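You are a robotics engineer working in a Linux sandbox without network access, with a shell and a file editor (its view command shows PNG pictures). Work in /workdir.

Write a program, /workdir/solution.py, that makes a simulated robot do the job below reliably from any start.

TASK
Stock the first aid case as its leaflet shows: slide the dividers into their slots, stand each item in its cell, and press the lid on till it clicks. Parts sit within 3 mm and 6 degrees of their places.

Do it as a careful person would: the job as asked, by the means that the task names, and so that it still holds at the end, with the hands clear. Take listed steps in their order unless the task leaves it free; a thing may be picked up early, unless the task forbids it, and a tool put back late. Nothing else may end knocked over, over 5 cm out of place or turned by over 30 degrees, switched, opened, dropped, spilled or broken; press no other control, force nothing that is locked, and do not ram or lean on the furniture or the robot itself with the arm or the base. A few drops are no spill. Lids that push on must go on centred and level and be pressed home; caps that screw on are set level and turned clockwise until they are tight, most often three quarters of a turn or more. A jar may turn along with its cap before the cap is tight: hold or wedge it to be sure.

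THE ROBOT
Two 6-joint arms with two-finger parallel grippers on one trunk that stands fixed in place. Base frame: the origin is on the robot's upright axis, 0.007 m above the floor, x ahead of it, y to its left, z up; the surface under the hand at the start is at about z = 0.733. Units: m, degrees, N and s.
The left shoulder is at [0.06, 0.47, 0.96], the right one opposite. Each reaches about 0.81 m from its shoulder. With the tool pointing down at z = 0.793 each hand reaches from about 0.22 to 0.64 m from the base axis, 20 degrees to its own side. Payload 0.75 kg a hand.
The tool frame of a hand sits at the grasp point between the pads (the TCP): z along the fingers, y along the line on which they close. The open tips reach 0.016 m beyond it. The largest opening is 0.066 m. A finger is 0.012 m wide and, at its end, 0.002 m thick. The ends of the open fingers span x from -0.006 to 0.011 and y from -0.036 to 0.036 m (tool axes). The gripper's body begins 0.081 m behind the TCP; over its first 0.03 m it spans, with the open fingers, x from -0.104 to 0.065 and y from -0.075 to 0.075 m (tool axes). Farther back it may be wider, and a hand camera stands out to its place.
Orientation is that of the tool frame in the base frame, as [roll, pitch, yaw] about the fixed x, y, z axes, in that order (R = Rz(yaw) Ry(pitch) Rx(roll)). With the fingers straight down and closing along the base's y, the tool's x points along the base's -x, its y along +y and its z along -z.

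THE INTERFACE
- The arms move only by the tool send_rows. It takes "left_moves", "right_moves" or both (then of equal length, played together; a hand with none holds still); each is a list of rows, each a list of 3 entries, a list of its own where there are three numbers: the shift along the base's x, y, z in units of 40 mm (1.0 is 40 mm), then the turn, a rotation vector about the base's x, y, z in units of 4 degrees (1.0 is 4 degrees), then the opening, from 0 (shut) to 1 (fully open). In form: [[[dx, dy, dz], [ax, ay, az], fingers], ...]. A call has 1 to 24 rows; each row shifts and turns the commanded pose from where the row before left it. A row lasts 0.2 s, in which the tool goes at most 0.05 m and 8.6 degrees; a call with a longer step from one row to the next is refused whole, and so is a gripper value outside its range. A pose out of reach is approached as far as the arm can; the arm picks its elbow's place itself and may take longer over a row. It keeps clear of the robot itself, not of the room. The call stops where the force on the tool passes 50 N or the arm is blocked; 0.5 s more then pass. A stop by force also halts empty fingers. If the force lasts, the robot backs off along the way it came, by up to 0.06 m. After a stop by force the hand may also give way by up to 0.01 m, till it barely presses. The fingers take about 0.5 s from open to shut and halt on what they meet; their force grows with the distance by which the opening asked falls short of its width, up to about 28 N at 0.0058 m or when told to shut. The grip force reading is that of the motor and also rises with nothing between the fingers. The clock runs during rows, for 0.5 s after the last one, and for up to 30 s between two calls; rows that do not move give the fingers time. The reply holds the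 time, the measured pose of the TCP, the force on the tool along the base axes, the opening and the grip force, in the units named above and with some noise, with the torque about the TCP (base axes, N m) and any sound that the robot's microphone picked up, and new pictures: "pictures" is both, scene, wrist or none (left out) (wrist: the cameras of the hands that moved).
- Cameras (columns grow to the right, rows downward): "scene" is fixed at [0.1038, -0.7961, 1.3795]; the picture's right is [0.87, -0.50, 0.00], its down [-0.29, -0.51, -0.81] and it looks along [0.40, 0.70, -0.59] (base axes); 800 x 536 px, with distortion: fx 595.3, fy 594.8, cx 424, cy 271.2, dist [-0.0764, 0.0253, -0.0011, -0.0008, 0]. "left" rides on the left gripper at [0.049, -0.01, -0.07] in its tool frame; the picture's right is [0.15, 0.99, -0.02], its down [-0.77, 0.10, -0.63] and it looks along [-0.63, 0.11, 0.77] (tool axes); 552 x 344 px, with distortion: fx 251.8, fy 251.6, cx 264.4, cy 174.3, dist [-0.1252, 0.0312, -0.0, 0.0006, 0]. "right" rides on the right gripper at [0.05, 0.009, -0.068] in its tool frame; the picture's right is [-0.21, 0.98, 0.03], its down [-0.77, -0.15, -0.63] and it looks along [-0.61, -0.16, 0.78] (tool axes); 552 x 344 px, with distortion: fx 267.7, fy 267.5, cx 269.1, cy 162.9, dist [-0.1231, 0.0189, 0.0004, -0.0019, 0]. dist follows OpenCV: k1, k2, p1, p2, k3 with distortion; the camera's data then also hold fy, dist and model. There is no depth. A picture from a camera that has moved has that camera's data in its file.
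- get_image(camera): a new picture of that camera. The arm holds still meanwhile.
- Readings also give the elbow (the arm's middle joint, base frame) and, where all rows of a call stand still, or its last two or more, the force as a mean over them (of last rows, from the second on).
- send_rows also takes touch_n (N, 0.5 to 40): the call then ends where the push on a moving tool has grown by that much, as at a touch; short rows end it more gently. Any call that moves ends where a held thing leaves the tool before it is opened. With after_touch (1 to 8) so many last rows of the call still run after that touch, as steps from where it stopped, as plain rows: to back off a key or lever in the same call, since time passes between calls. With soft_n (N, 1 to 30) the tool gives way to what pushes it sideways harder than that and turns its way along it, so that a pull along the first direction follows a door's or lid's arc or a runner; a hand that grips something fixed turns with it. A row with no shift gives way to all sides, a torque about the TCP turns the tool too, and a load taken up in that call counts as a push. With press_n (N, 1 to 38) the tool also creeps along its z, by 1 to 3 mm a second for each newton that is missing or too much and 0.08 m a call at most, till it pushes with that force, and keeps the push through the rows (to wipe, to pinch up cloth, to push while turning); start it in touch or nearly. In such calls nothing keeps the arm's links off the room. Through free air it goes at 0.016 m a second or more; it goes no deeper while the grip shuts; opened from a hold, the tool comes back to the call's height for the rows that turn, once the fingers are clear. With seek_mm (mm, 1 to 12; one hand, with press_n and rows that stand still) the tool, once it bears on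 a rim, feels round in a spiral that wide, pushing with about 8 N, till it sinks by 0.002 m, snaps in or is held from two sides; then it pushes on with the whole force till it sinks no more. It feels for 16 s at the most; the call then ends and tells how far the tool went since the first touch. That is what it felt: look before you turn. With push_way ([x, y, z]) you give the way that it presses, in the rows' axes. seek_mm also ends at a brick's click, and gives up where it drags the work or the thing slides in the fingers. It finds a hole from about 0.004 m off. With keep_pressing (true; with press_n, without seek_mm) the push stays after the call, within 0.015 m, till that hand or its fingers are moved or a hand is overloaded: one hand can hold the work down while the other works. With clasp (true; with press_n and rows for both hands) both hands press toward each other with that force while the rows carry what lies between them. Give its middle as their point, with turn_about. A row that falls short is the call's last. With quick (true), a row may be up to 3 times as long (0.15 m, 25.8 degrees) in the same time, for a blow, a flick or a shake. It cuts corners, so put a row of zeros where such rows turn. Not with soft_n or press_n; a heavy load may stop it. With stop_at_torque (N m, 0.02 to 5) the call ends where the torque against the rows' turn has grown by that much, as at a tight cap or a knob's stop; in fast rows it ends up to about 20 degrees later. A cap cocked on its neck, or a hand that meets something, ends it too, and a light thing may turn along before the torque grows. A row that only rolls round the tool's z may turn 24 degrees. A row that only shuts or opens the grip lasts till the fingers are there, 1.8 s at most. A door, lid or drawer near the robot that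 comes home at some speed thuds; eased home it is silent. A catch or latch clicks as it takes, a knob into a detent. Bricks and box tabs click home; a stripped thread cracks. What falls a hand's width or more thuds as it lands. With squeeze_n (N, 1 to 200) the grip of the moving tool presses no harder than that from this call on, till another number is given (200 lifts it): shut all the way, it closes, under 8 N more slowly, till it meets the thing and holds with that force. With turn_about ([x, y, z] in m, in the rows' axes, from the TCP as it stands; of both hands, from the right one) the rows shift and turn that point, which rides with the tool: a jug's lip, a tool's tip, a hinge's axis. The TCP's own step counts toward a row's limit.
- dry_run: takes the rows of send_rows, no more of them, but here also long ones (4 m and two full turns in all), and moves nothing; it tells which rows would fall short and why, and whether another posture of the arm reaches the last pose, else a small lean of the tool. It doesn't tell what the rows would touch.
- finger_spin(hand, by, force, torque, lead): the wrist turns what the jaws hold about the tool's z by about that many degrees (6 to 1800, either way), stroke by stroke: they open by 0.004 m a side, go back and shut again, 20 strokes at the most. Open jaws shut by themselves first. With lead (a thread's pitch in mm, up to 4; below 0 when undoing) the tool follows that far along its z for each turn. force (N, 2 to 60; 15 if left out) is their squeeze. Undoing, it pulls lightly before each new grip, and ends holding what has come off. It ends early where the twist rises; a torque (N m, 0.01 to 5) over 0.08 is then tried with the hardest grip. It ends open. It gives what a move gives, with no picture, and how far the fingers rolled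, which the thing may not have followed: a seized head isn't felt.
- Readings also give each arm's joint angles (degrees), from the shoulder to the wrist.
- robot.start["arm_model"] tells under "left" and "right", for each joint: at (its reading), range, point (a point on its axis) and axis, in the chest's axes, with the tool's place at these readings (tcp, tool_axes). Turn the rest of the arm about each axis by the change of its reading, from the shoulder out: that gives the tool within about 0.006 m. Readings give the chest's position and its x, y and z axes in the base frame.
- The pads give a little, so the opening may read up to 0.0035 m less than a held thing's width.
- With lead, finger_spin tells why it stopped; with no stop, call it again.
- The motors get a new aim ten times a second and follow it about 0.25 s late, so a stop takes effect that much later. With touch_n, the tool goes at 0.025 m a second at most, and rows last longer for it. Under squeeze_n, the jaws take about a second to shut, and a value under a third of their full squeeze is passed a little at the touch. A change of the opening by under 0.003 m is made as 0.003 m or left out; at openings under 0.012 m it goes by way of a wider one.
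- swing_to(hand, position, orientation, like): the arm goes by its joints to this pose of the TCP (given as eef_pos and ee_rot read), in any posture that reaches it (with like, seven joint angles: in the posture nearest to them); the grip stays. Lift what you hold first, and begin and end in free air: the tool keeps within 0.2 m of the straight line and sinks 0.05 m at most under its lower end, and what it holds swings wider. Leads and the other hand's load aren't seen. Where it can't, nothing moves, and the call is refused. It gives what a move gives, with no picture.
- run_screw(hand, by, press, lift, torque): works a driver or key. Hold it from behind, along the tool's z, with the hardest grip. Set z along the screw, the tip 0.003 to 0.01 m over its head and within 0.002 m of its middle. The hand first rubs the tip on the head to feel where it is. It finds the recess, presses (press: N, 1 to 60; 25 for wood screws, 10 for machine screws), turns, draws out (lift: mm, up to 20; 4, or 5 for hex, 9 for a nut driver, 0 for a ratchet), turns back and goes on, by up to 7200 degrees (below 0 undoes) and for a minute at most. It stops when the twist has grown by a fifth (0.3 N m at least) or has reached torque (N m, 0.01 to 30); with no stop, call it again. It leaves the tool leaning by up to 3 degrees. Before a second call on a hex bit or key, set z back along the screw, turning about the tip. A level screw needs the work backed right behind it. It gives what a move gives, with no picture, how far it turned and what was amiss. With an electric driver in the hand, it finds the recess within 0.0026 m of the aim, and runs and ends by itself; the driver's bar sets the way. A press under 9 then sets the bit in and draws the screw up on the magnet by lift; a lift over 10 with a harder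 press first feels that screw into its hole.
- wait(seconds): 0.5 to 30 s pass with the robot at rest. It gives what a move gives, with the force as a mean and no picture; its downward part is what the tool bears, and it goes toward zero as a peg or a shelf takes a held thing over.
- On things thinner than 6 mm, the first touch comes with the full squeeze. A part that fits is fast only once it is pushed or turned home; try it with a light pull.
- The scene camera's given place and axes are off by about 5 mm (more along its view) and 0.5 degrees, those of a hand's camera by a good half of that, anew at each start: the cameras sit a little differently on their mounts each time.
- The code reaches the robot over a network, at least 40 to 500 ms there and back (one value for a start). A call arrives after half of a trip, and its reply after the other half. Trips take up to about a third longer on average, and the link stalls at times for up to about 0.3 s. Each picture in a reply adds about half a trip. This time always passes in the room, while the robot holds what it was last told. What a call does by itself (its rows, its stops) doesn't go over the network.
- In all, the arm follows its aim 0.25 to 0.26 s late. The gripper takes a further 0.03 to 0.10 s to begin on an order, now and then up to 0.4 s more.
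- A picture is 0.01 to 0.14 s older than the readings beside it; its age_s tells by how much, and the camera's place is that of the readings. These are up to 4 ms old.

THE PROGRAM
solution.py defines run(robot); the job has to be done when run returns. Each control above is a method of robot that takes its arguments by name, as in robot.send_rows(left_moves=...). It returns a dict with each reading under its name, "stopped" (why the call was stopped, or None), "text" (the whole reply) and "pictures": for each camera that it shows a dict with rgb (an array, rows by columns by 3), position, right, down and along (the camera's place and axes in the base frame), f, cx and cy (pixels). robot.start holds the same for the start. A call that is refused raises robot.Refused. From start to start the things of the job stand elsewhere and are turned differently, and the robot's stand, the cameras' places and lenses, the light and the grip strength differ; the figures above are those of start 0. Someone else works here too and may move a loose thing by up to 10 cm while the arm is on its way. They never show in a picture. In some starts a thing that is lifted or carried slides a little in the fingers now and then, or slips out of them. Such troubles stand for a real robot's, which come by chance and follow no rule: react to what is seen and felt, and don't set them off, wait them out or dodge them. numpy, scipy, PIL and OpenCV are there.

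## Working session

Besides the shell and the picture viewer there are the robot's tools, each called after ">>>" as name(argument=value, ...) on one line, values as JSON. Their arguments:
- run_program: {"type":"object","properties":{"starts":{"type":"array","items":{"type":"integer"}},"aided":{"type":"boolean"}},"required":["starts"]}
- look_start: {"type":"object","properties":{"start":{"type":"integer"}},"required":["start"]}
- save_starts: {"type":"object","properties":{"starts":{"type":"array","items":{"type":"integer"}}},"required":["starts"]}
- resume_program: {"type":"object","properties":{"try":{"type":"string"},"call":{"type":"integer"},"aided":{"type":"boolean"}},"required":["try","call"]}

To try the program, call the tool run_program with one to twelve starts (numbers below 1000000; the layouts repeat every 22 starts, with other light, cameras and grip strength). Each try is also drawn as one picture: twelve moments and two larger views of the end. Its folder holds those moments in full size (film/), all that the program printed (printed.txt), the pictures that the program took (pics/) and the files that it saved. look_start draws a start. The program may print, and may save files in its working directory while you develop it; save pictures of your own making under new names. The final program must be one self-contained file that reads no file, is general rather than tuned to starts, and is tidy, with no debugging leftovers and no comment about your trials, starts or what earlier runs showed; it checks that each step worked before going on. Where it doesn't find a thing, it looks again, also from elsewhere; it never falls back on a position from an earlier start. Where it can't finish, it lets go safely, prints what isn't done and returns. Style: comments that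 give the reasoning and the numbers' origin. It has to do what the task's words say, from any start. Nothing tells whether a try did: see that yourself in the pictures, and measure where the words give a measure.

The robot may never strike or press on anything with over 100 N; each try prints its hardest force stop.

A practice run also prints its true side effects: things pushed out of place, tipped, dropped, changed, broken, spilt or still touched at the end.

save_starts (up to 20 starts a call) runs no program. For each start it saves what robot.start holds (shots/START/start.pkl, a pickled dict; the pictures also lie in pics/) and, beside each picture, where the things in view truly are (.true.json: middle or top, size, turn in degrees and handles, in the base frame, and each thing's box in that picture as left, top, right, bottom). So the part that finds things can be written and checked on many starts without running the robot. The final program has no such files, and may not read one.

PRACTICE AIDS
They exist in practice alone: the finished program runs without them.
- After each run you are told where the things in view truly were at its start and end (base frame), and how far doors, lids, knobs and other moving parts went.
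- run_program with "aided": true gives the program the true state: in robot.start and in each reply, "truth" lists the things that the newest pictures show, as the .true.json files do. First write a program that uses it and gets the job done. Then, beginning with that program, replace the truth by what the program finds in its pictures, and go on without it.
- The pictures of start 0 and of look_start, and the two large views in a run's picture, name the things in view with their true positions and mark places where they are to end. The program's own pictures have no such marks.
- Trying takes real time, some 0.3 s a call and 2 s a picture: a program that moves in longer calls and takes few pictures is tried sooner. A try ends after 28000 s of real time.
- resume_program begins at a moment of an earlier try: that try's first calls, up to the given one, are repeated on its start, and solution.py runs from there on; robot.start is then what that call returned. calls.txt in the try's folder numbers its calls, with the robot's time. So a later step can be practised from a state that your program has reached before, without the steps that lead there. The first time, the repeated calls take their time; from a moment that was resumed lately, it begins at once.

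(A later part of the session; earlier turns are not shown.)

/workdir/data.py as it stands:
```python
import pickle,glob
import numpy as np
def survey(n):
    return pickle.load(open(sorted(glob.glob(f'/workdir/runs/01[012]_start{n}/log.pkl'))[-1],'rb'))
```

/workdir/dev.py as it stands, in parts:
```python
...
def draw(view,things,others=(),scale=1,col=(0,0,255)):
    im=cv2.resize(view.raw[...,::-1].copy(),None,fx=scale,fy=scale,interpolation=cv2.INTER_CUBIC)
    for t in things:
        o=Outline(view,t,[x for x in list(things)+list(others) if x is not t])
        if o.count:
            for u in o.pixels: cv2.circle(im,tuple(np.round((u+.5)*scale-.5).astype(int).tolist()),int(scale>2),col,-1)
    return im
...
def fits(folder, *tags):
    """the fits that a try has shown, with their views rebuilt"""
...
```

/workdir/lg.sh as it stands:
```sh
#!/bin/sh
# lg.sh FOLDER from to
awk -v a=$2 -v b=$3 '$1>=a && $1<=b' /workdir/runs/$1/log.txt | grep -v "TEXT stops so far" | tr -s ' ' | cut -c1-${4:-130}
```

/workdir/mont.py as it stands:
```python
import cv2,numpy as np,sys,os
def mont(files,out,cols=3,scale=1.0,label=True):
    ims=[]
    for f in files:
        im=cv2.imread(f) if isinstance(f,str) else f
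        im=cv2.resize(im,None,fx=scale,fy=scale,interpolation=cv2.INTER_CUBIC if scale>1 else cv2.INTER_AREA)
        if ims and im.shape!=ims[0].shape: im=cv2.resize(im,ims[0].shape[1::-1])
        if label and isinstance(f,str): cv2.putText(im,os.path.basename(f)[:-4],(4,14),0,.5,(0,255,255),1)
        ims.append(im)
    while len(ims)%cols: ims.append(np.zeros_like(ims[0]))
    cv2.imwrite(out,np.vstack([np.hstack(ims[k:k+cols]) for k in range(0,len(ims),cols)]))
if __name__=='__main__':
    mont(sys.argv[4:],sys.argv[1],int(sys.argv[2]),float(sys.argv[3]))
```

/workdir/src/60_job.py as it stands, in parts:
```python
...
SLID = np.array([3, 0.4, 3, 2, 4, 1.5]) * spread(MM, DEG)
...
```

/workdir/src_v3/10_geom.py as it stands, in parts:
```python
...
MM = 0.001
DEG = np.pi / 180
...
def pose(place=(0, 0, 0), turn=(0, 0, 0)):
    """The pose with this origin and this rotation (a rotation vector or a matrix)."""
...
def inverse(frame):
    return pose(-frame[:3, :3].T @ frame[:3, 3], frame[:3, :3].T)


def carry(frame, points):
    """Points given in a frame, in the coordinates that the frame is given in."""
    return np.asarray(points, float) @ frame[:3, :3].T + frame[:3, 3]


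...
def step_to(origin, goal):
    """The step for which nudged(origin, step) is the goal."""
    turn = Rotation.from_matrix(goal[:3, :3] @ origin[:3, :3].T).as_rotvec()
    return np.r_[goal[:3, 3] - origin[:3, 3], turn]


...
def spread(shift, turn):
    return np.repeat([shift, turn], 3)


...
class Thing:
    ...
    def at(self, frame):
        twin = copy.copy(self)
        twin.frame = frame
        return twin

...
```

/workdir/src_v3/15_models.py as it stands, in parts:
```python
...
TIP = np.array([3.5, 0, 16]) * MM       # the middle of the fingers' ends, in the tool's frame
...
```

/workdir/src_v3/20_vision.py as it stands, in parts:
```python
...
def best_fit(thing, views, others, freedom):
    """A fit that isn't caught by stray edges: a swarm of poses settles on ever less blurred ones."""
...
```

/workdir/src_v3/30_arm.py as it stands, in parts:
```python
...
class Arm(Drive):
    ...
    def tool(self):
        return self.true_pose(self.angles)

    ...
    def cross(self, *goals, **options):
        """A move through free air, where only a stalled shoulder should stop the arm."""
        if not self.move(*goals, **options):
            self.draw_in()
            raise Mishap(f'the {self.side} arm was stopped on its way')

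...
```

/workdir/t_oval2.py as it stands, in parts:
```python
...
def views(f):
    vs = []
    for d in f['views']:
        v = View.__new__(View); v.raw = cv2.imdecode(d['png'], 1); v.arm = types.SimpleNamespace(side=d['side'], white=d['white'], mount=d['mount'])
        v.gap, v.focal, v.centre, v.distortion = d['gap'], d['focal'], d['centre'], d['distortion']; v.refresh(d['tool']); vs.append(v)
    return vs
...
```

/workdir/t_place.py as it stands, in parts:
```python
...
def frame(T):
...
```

```bash
cd /workdir && F="grep -v truth\|fit.after\|SEAT"; ./lg.sh 056_start301 440 462 150 | $F; echo ...; ./lg.sh 056_start301 527 566 150 | $F; echo; ./lg.sh 056_start302 442 461 150 | $F
```

```text
440 fit before (587.2 -173.8 748.3 y108.7 t0.3) s0.90 c1.00 n196
440 shift [-0.7 -1.6 0.9 0.1 0.3 0. ]
442 fit before (587.2 -173.8 748.3 y108.7 t0.3) s0.93 c1.00 n148
442 shift [-0.1 0. -0. 0. 0. -0.1]
443 feel [-0.2 -0.1 0.7 0. -0. 0.1]
445 gap 17.0 24.1
447 draw in [24.8 45.2 60.4 16. 51.5 86.4] [16.7 7.2 -3.2] 0.524
448 draw in [24.8 37.6 67.2 15.8 51.6 86.7] [14.9 6.7 -3.5] 0.495
449 fit held (278.4 67.0 858.4 y-64.4 t6.5) s0.58 c1.00 n107
449 in hand [-0.7 3.1 2. 2.8 0.3 1.4]
449 fit case (334.6 63.6 746.1 y-66.2 t0.5) s0.72 c0.99 n224
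449 surprise 1.1
450 fit held (334.6 63.4 843.7 y-66.3 t3.9) s0.63 c0.99 n104
450 in hand [-0.1 0.3 1. 0.2 0.2 0. ]
450 fit near (334.4 63.9 746.4 y-65.9 t0.2) s0.69 c1.00 n118
452 feel [ 2.4 -0.1 2.5 0.2 -0.1 -0.4]
453 feel [ 0.6 0.8 1.8 -0. -0.1 -0.1]
454 feel [ 2. 1.3 5.3 0.4 -0.2 -0.2]
455 settle [ 1.4 0.8 6.2 0.4 -0.2 -0.2]
456 settle [ 1.7 1.3 6.3 0.6 -0.4 -0.1]
457 settle [ 1.1 1.2 6.7 0.4 -0.4 0.2]
458 settle [ 1.7 1. 6.4 0.7 -0.2 -0.5]
458 lid [ 1.4 0.3 17.5 3.4 2.1 -0.6] [1.6 1.3 7.5]
459 feel [ 0.7 -0.1 6. 0.5 -0.1 -0.2]
459 lid [-2.1 2.9 16.1 3.3 2. -0.2] [ -7.2 -14.5 5.7]
460 feel [ 4.9 1.6 11.4 1.2 -0.3 -0.6]
460 lid [-2.4 7.8 10.5 0.8 1. -0.6] [ -5.5 -12.2 6.1]
461 feel [ 7.8 4.2 12.9 2. -1. -0.6]
461 lid [-2.7 11.3 9.1 1.7 1.5 -0.6] [3.9 2.8 9.4]
461 LID FAILED
...
527 fit case (335.1 63.0 745.9 y-66.1 t0.9) s0.73 c0.92 n404
527 surprise 1.4
527 take lid right (587.2 -173.8 748.3 y108.7 t0.3) cost 3.8 tip [ 3.1 -4. 69.1] axis [ 25.9 -33. -90.8]
530 fit before (595.1 -171.9 750.1 y-71.4 t0.4) s0.55 c0.99 n137
530 shift [ 8. 1.9 1.8 -0.3 -0.6 -0.1]
532 fit before (595.8 -170.7 749.7 y-73.6 t0.3) s0.74 c1.00 n139
532 shift [ 0.7 1.1 -0.4 0. 0.1 -2.2]
533 feel [ 0.3 -1.6 -0.4 -0.3 0.1 0. ]
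535 gap 15.9 23.7
537 draw in [ 26. 46.8 56.8 13. 52.2 -88.5] [16.8 8.1 -4.2] 0.533
538 draw in [ 26. 39.6 63.1 13. 52.7 -88.6] [15. 6.5 -3.2] 0.507
539 fit held (337.0 6.8 860.2 y113.5 t7.2) s0.47 c0.98 n102
539 in hand [-0.1 -2.4 4.3 -3. -1.7 -0.3]
539 fit case (336.3 63.3 746.1 y-66.2 t2.5) s0.74 c1.00 n161
539 surprise 2.3
540 fit held (336.4 63.6 841.1 y113.7 t4.5) s0.47 c0.99 n99
540 in hand [ 0. -1.4 0.1 -1.1 -0. 0.1]
540 fit near (335.3 63.4 745.9 y-66.2 t0.2) s0.52 c1.00 n150
542 feel [ 0.1 -0.3 -0.1 -0.1 0.1 -0.2]
543 feel [-0.1 0.2 0.3 -0. 0. -0.1]
544 feel [ 2.9 2.2 7.3 0.9 -0.4 -0.5]
545 settle [ 4.1 0.8 6.8 0.6 -0.1 -0.7]
546 settle [ 4.5 0.3 6.7 0.4 -0.4 -0.6]
547 settle [ 4.4 -0.1 5.8 0.8 -0.3 -0.3]
548 settle [ 4.4 -0.6 5.7 0.7 -0.1 -0.6]
548 lid [-3.9 -1.9 16.8 -3.4 -2.1 -0.6] [-0.3 -2.6 5.9]
549 feel [ 5.2 -1.3 4. 0.6 -0.2 -0.6]
549 lid [-0.8 -6.6 14.1 -3.4 -2. -0.6] [ -5.7 -14.2 1.7]
550 feel [ 4.7 0.5 6.3 1. -0.3 -0.2]
550 lid [ 1.1 -7. 5.2 -0.7 -0.7 -0.2] [ -5.5 -14.6 3.5]
551 feel [ 5.5 2.8 9. 1.4 -0.5 -0.3]
551 lid [ 1.8 -7.6 4.9 -1. -1.1 -0.3] [ 5.9 8.9 10.3]
551 LID FAILED
554 fit case (334.9 62.3 745.9 y-66.1 t0.7) s0.78 c0.93 n401
554 surprise 1.1
555 fit case (335.2 62.7 745.9 y-66.0 t1.0) s0.76 c0.92 n405
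555 surprise 1.5
558 fit held (335.6 2.2 852.5 y113.0 t2.8) s0.61 c0.99 n101
558 in hand [-2.4 -0.2 0.4 0.2 2.1 -0.9]
558 fit case (336.3 63.0 746.8 y-66.3 t2.6) s0.81 c1.00 n145
558 surprise 2.6
559 fit held (333.1 64.2 839.4 y113.9 t3.6) s0.59 c1.00 n102
559 in hand [ 0.1 -0.2 -0. -0.1 -0. -0. ]
559 fit near (335.1 63.2 746.4 y-66.2 t0.3) s0.76 c1.00 n140
561 feel [ 0.2 -0.1 0.5 0. -0.3 -0.1]
562 feel [-0.3 -0.3 -0.2 -0.3 0.3 0.1]
563 feel [ 0.4 0.6 0.5 -0.1 0.2 0. ]
563 lid [-3.2 3.4 11.5 -2.8 -1.6 0. ] [1.3 1.5 2.8]
564 feel [ 0.8 -0.9 -0.2 -0.1 0.1 -0.1]
564 lid [ 0.7 -2. 9.9 -2.9 -1.6 -0.1] [ -6.3 -13. -0.6]
565 feel [ 0.1 0.1 2.8 0.2 0.1 -0.3]
565 lid [ 1.9 -1.7 1.8 -0. -0.2 -0.3] [ -8.1 -16. 2.1]
566 feel [ 0.8 2.1 5. 0.6 -0.2 -0.3]
566 lid [ 2.2 -2.1 1. -0.4 -0.4 -0.3] [ 1.7 4.4 11.2]

442 fit case (394.4 47.4 731.5 y12.5 t0.7) s0.72 c0.96 n333
442 surprise 1.0
443 fit case (394.6 48.6 731.8 y12.6 t0.7) s0.72 c0.93 n308
443 surprise 1.1
444 fit case (393.2 47.3 731.0 y12.4 t0.4) s0.71 c0.91 n276
444 surprise 1.2
444 take lid right (586.1 -202.0 736.0 y101.3 t0.0) cost 4.7 tip [-2.1 -4. 68.9] axis [-17.4 -33.7 -92.5]
447 fit before (586.9 -201.6 735.8 y101.5 t0.1) s0.89 c1.00 n140
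447 shift [ 0.7 0.4 -0.2 -0.1 0.1 0.1]
449 fit before (586.7 -201.8 736.1 y101.4 t0.2) s0.89 c1.00 n153
449 shift [-0.2 -0.2 0.3 -0.1 0. -0.1]
450 feel [-0.1 0.5 0. 0.2 -0. -0.3]
452 gap 15.8 33.1
454 draw in [ 33.6 48.2 58.1 -21.4 60.5 -60.8] [16.3 9.8 -5.1] 0.529
455 draw in [ 33.7 41. 64.7 -21.3 60.9 -60.8] [15.7 9.1 -5. ] 0.502
456 fit held (335.4 48.3 878.9 y-168.0 t3.4) s0.55 c0.97 n96
456 in hand [ 0.7 -0. 1. -0.1 -0.5 -0.2]
456 fit case (393.4 48.9 732.1 y12.1 t1.0) s0.63 c1.00 n176
456 surprise 1.7
457 fit held (394.4 46.8 827.5 y-168.0 t4.0) s0.58 c0.97 n95
457 in hand [ 0.6 -1.1 0.2 -0.9 -0.4 0.2]
457 fit near (394.0 48.1 732.2 y12.3 t0.2) s0.56 c1.00 n135
459 feel [ 1.9 3.3 9.5 0.8 -1. 0.7]
459 LID FAILED
```

```bash
cd /workdir && cat > t.py <<'EOF'
from dev import *
ims=[]
for fo in ('056_start301','056_start302','056_start300'):
  for f in fits(fo,'held'):
    if f.name!='lid' or f.call not in (450,540,559,457,515,488): continue
    v=f.views[0]; im=draw(v,[f.thing],[],scale=1.3); cv2.putText(im,f'{fo} {f.call} s{f.support:.2f}',(5,15),0,.5,(0,255,255)); ims.append(im)
while len(ims)%2: ims.append(ims[0]*0)
cv2.imwrite('m.jpg',np.vstack([np.hstack(ims[i:i+2]) for i in range(0,len(ims),2)]))
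EOF
python3 t.py
```

```text
(no output)
```

View /workdir/m.jpg

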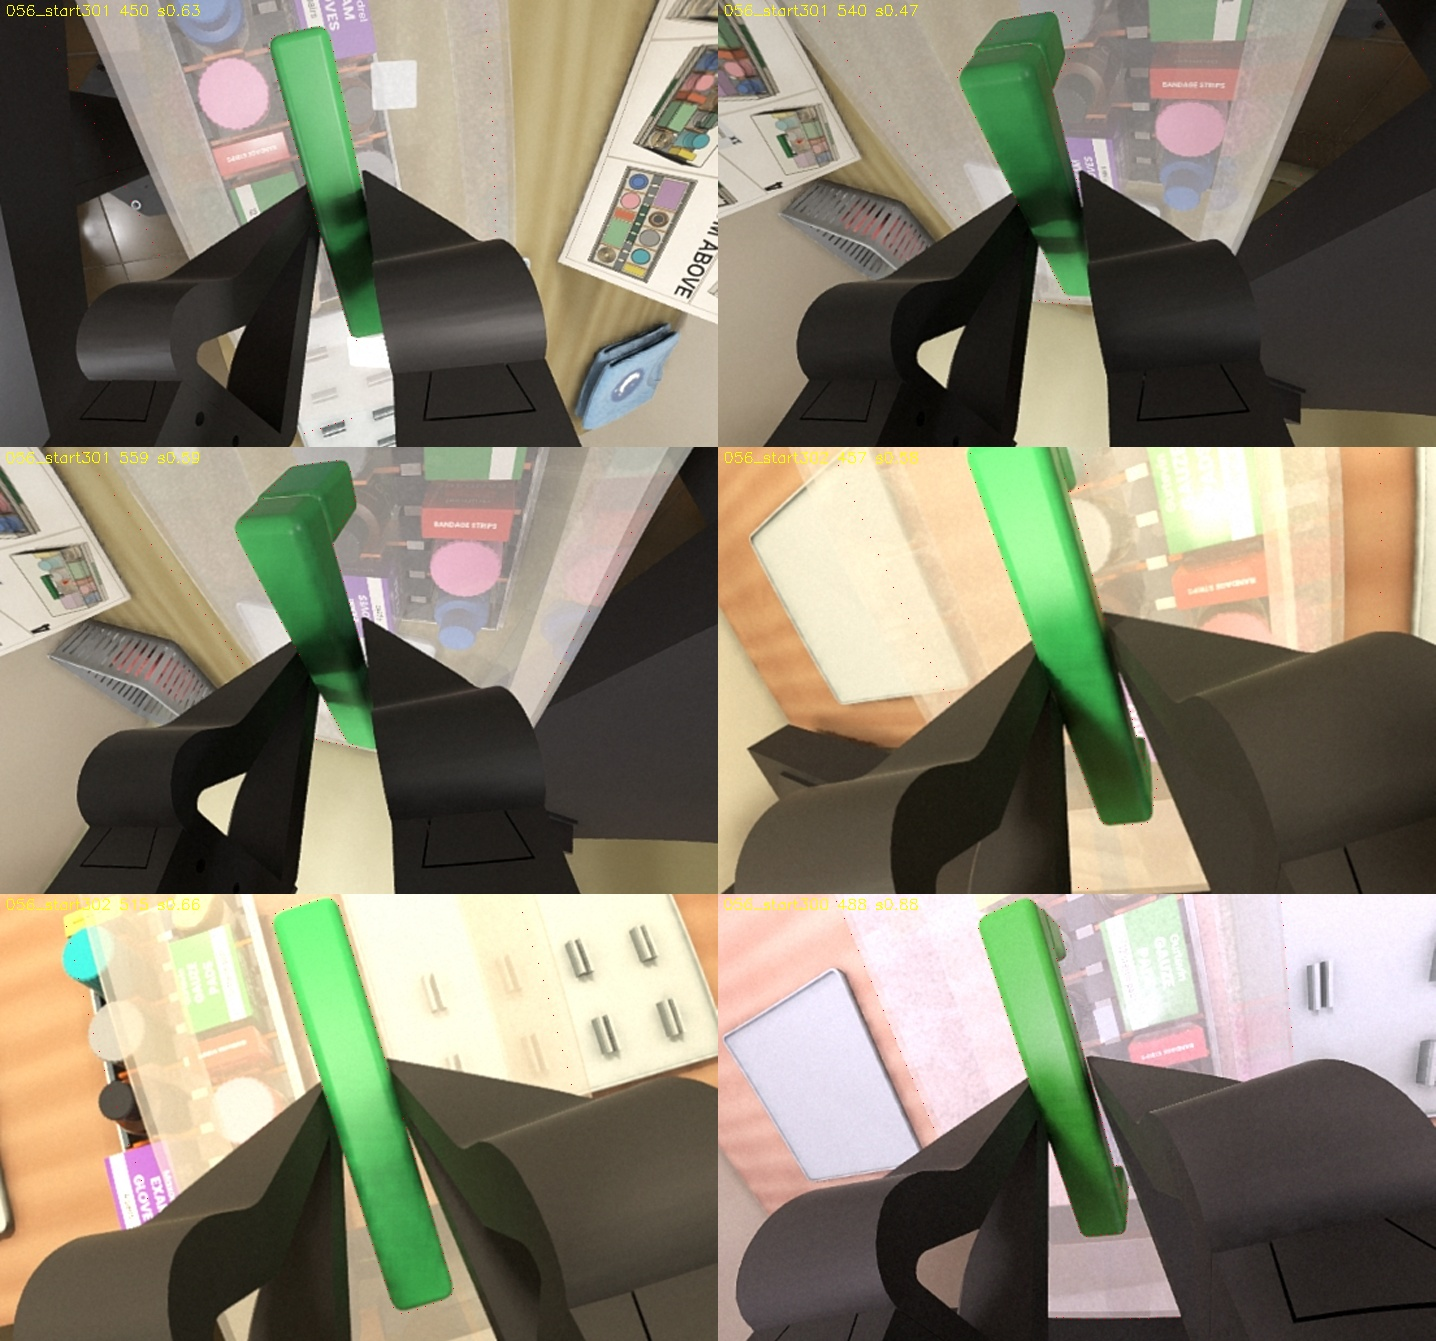

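```bash
cd /workdir; cat > t_roll.py <<'EOF'
from dev import *
np.set_printoptions(precision=1)
for fo in sorted(f.split('/')[1] for a in sys.argv[1:] for f in glob.glob(f'runs/{a}*/fits.pkl')):
  prev=None
  for f in fits(fo,'held'):
    if f.name!='lid': continue
    first=prev is None or f.call-prev>25; prev=f.call
    if not first: continue
    v=f.views[0]; g=f.thing.at(f.guess); axes=v.tool[:3,:3]
    fr=linalg.block_diag(axes,axes); fr[:3,3:]=np.cross(axes.T,g.place-carry(v.tool,TIP)).T
    H=pose((0,0,.08)); out=[]
    for roll in range(-12,13,3):
        b=best_fit(g.at(g.frame@H@pose(turn=(roll*DEG,0,0))@inverse(H)),[v],f.others,fr*SLID); out.append((b.merit,b.support,step_to(np.eye(4),inverse(g.frame@H)@b.thing.frame@H)/spread(MM,DEG)))
    m=max(out,key=lambda o:o[0]); ax=(inverse(g.frame)@v.tool)[:3,2]
    print(fo[:3],fo[9:],f.call,'side %.0f'%(np.arcsin((inverse(g.frame)@v.tool)[2,1])/DEG),'lean %.0f'%(np.arcsin(ax[0])/DEG),'gap %.1f'%(v.gap/MM),'was s%.2f r%.1f'%(f.support,step_to(np.eye(4),inverse(g.frame)@f.thing.frame)[3]/DEG),'best m%.2f s%.2f'%m[:2],m[2],flush=True)
EOF
(timeout 570 python3 t_roll.py 056 054 053 051 > /tmp/a.txt 2>&1 &  timeout 570 python3 t_roll.py 046 047 048 049 > /tmp/b.txt 2>&1; wait); cat /tmp/a.txt /tmp/b.txt | tr -s ' ' | sort -k5,5n
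```

```text
049 177 500 side -30 lean -5 gap 17.3 was s0.85 r0.1 best m0.58 s0.87 [ 1.1 1.3 0.8 0.1 -0.2 -0.2]
049 178 513 side -30 lean -5 gap 16.9 was s0.83 r-0.3 best m0.67 s0.83 [-0.8 0.6 0.4 -0.3 -0.5 -0. ]
054 199 486 side -30 lean -0 gap 16.8 was s0.77 r-0.1 best m0.51 s0.77 [-0.1 0.6 0.5 -0.1 -0.4 0.1]
047 150 657 side -20 lean 15 gap 16.1 was s0.78 r-1.0 best m0.60 s0.79 [ 0.1 0.2 1. -0.9 -0.1 0. ]
048 169 455 side -20 lean -10 gap 17.3 was s0.82 r-0.2 best m0.61 s0.83 [-0.1 -0.1 0.4 -0.2 -0. 0.1]
048 170 469 side -20 lean -10 gap 14.8 was s0.71 r-2.0 best m0.56 s0.80 [-0.4 0.5 1.9 -4.5 -0.3 0.2]
048 172 448 side -20 lean 15 gap 17.0 was s0.88 r-0.2 best m0.64 s0.88 [-0.7 -0.2 0.5 -0.2 -0.2 0.2]
049 181 514 side -20 lean -15 gap 16.3 was s0.74 r0.3 best m0.61 s0.74 [-0.6 0.6 1.6 0.4 0.3 0. ]
053 191 489 side -20 lean 15 gap 17.3 was s0.81 r-0.4 best m0.55 s0.81 [ 0.2 -0.3 0.3 -0.4 -0. 0.1]
053 192 444 side -20 lean -15 gap 17.3 was s0.82 r-0.2 best m0.58 s0.82 [-0.1 -0.3 0.3 -0.2 -0.2 0.1]
056 301 539 side -20 lean 15 gap 14.4 was s0.47 r-3.0 best m0.54 s0.79 [ -1.7 0.6 2.6 -10.9 -0.5 -1.4]
056 302 456 side -20 lean -10 gap 14.4 was s0.55 r-0.1 best m0.48 s0.77 [ 0.3 0.3 1.6 -10.5 0.1 -0.6]
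056 304 507 side -20 lean 15 gap 17.3 was s0.79 r-1.0 best m0.54 s0.79 [-0.2 -0. 0.3 -1. -0.1 0.2]
046 132 420 side -10 lean 0 gap 15.5 was s0.75 r0.2 best m0.62 s0.84 [ 0.1 -0.6 -0.3 0.1 -0.3 0.3]
046 138 440 side -10 lean -15 gap 16.1 was s0.73 r1.2 best m0.64 s0.82 [-0.1 -0.4 0.1 -1.2 0.2 -0.8]
047 160 424 side -10 lean -15 gap 16.1 was s0.88 r0.1 best m0.58 s0.88 [ 0.2 -0.5 -0. 0.1 0.1 -0.1]
047 163 430 side -10 lean -15 gap 15.3 was s0.76 r0.2 best m0.48 s0.76 [-0.4 -0.5 1. 0.2 -0.3 0.1]
048 168 549 side -10 lean -15 gap 15.9 was s0.86 r0.4 best m0.61 s0.85 [-0.1 -0.5 0.4 0.4 -0.1 -0.4]
048 171 501 side -10 lean -15 gap 14.6 was s0.80 r0.5 best m0.65 s0.80 [-0.6 -0. 1.6 0.5 0.1 0.1]
051 180 623 side -10 lean 20 gap 15.7 was s0.80 r-0.1 best m0.56 s0.80 [-0.4 -0.7 0.3 -0.1 -0.2 0.2]
051 207 619 side -10 lean -20 gap 16.0 was s0.71 r-1.5 best m0.57 s0.76 [-0.5 -0.3 0.4 -2.4 -0.4 -0.2]
053 190 449 side -10 lean -15 gap 15.9 was s0.87 r-0.3 best m0.66 s0.87 [-0.4 -0.4 -0.1 -0.3 -0.4 0. ]
054 176 435 side -10 lean -0 gap 14.8 was s0.84 r-0.3 best m0.66 s0.84 [-0.5 -0.3 0. -0.3 -0.7 -0. ]
054 176 534 side -10 lean 0 gap 15.9 was s0.86 r-0.3 best m0.68 s0.86 [-0.8 -0.5 0.2 -0.3 -0.3 0.1]
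056 160 455 side -10 lean -15 gap 16.1 was s0.76 r0.1 best m0.47 s0.76 [ 0.2 -0.5 0.1 0.1 0.3 -0.2]
056 300 487 side -10 lean -15 gap 15.8 was s0.87 r-0.4 best m0.52 s0.87 [-0.4 -0.4 0.1 -0.4 -0. -0.4]
046 142 427 side 0 lean 25 gap 15.6 was s0.71 r-2.1 best m0.57 s0.75 [-1.8 0.2 -4.4 -3.7 0.2 -0.5]
046 144 434 side -0 lean -45 gap 15.4 was s0.78 r0.9 best m0.72 s0.87 [ 0.6 0.1 -2.5 -0.5 0.1 0.1]
046 145 436 side -0 lean -50 gap 15.4 was s0.76 r-0.0 best m0.76 s0.91 [-0.2 0. -0.7 -0.2 0.2 -0.2]
046 153 459 side -0 lean -45 gap 15.6 was s0.71 r0.2 best m0.69 s0.87 [ 0.1 0. -0.2 0. -0. 0. ]
047 161 485 side -0 lean -30 gap 15.6 was s0.85 r-0.2 best m0.71 s0.85 [-0.7 0.1 0.3 -0.2 -1.4 -0. ]
047 162 568 side -0 lean -35 gap 15.5 was s0.82 r-0.0 best m0.65 s0.82 [ 0. -0. -0.1 -0. -0.3 0.2]
047 164 436 side -0 lean 25 gap 15.5 was s0.65 r-0.2 best m0.40 s0.65 [-1.3 0.2 1. -1.2 -0. -0.2]
047 165 474 side 0 lean 25 gap 15.6 was s0.83 r-1.2 best m0.57 s0.82 [-0.2 -0.2 0. -0.3 -0.5 0.1]
047 166 492 side 0 lean -40 gap 15.2 was s0.89 r0.1 best m0.69 s0.89 [-0.1 -0.1 -0.3 0.1 -0. 0.1]
048 167 475 side 0 lean -50 gap 15.7 was s0.87 r-0.2 best m0.64 s0.87 [ 0.1 -0. -0.1 -0.2 0.5 -0. ]
048 174 528 side -0 lean 30 gap 15.5 was s0.66 r-0.7 best m0.44 s0.68 [-2.4 0.1 2. -0.8 0.1 -0.5]
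049 175 551 side 0 lean -45 gap 15.4 was s0.86 r-0.3 best m0.64 s0.86 [ 0.1 0. 0.1 -0.3 0.1 0. ]
049 188 476 side -0 lean -45 gap 15.2 was s0.87 r0.0 best m0.65 s0.87 [-0.5 0. -0.3 0. 0.1 0.2]
049 189 460 side -0 lean -50 gap 15.4 was s0.86 r-0.0 best m0.67 s0.86 [ 0. -0.1 0.3 -0. 0.4 -0.2]
051 179 624 side 0 lean 20 gap 15.2 was s0.82 r-0.0 best m0.59 s0.82 [-0.7 -0.2 -0.3 -0.1 -0.3 0.1]
051 209 609 side -0 lean 20 gap 15.5 was s0.76 r-0.1 best m0.52 s0.79 [ 1.4 -0.1 0.1 -0.1 -0.2 -0.1]
053 187 459 side 0 lean 25 gap 15.7 was s0.77 r0.2 best m0.51 s0.73 [-0.8 0.1 0.6 -3.3 0.3 -0.2]
053 193 500 side 0 lean -25 gap 15.2 was s0.88 r0.1 best m0.63 s0.88 [ 0.3 -0.1 -0.4 0.1 -0.4 0.2]
053 195 447 side 0 lean 25 gap 15.5 was s0.81 r-0.3 best m0.62 s0.80 [-0.9 0.3 1. -4. 0.8 -0.3]
053 196 454 side 0 lean 35 gap 15.4 was s0.57 r-0.4 best m0.48 s0.61 [-1. -0. 0.2 -3. 0.2 -0.3]
054 197 466 side -0 lean -45 gap 15.4 was s0.89 r0.1 best m0.68 s0.89 [-0.2 -0. -0.1 0.1 -0. 0. ]
054 198 544 side -0 lean 15 gap 15.6 was s0.82 r-0.2 best m0.56 s0.82 [ 0.4 -0. -0.7 -0.2 -0.1 -0.1]
056 303 484 side 0 lean 25 gap 15.2 was s0.84 r-0.0 best m0.58 s0.84 [ 0.5 -0.1 -0.2 -0. -0.2 -0.1]
046 148 475 side 10 lean -20 gap 16.1 was s0.82 r-1.5 best m0.72 s0.85 [ 0.7 0.3 -0.1 0.2 -0.1 0.3]
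048 173 463 side 10 lean -5 gap 15.6 was s0.87 r-0.0 best m0.67 s0.87 [ 0.3 0.4 -0.2 -0. -0.2 0.1]
054 176 595 side 10 lean -5 gap 15.9 was s0.85 r1.1 best m0.68 s0.85 [ 0.1 0.5 -1.1 1.1 -0.4 0.1]
056 302 515 side 10 lean -35 gap 15.4 was s0.66 r0.6 best m0.74 s0.87 [ 0.5 0.4 -0.5 5.8 5.3 1.4]
053 194 470 side 20 lean -15 gap 16.5 was s0.82 r1.2 best m0.56 s0.82 [ 0.9 0.4 -0.2 1.2 -0.1 -0.1]
056 301 449 side 20 lean -15 gap 15.5 was s0.58 r2.8 best m0.67 s0.87 [-0.2 -0.2 1.9 11.8 -0.1 1.3]
```

```bash
cd /workdir && wc -l src/*.py && cat build.sh && cat resume.txt force.txt stop_at.txt && cat t_roll.py && grep -n "def " src/60_job.py
```

```text
   244 src/10_geom.py
   181 src/15_models.py
   320 src/20_vision.py
   328 src/30_arm.py
    84 src/40_case.py
    45 src/42_leaflet.py
   197 src/45_plan.py
   262 src/50_bench.py
   512 src/60_job.py
  2173 total
#!/bin/sh
# build.sh dev | final
cd /workdir
if [ "$1" = final ]; then cat src/*.py | grep -v '#DEV$' > solution.py; else cat src/*.py tail_dev.py $2 > solution.py; fi
python3 -m py_compile solution.py && wc -l solution.py
054_start176 422
0
-1
from dev import *
np.set_printoptions(precision=1)
for fo in sorted(f.split('/')[1] for a in sys.argv[1:] for f in glob.glob(f'runs/{a}*/fits.pkl')):
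  prev=None
  for f in fits(fo,'held'):
    if f.name!='lid': continue
    first=prev is None or f.call-prev>25; prev=f.call
    if not first: continue
    v=f.views[0]; g=f.thing.at(f.guess); axes=v.tool[:3,:3]
    fr=linalg.block_diag(axes,axes); fr[:3,3:]=np.cross(axes.T,g.place-carry(v.tool,TIP)).T
    H=pose((0,0,.08)); out=[]
    for roll in range(-12,13,3):
        b=best_fit(g.at(g.frame@H@pose(turn=(roll*DEG,0,0))@inverse(H)),[v],f.others,fr*SLID); out.append((b.merit,b.support,step_to(np.eye(4),inverse(g.frame@H)@b.thing.frame@H)/spread(MM,DEG)))
    m=max(out,key=lambda o:o[0]); ax=(inverse(g.frame)@v.tool)[:3,2]
    print(fo[:3],fo[9:],f.call,'side %.0f'%(np.arcsin((inverse(g.frame)@v.tool)[2,1])/DEG),'lean %.0f'%(np.arcsin(ax[0])/DEG),'gap %.1f'%(v.gap/MM),'was s%.2f r%.1f'%(f.support,step_to(np.eye(4),inverse(g.frame)@f.thing.frame)[3]/DEG),'best m%.2f s%.2f'%m[:2],m[2],flush=True)
15:def sits(fit, seat, allowed):
23:def is_near(thing, goal):
29:    def __init__(self, robot):
35:    def bring_case(self):
59:    def slide_case(self, move, way):
90:    def direct_move(self, seat):
92:        def plan(thing):
101:    def next_seat(self):
103:        def blocked(seat):
112:    def choose(self, seat):
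129:    def sight_loose(self, thing, view, near=False):
149:    def take(self, move, lift=0.04):
192:    def sight_held(self, view):
216:    def vantage(self, arm, tool):
232:    def hover(self, arm, seat, target):
250:    def sight_both(self, view, case):
264:    def slide_in(self, arm, seat):
269:        def tilted(end, angle, inward, upward):
274:        def ease(end):
279:        def sunk():
302:    def lower(arm, frame):
310:    def stand_in(self, arm, seat):
329:    def shift(self, move):
334:    def put_on(self, arm, seat):
340:        def tilted(share, outward, upward):
369:    def set_down(self, arm, frame):
379:    def let_go(arm):
385:    def inspect(self, arm, seats, distance, leeway=0.0):
391:        def passes(seat):
424:    def check_items(self):
431:    def stock(self, seat):
455:    def put_back(self, arm):
463:    def free_hands(self):
471:    def work(self):
488:def attempt(step, *arguments):
499:def run(robot):
```

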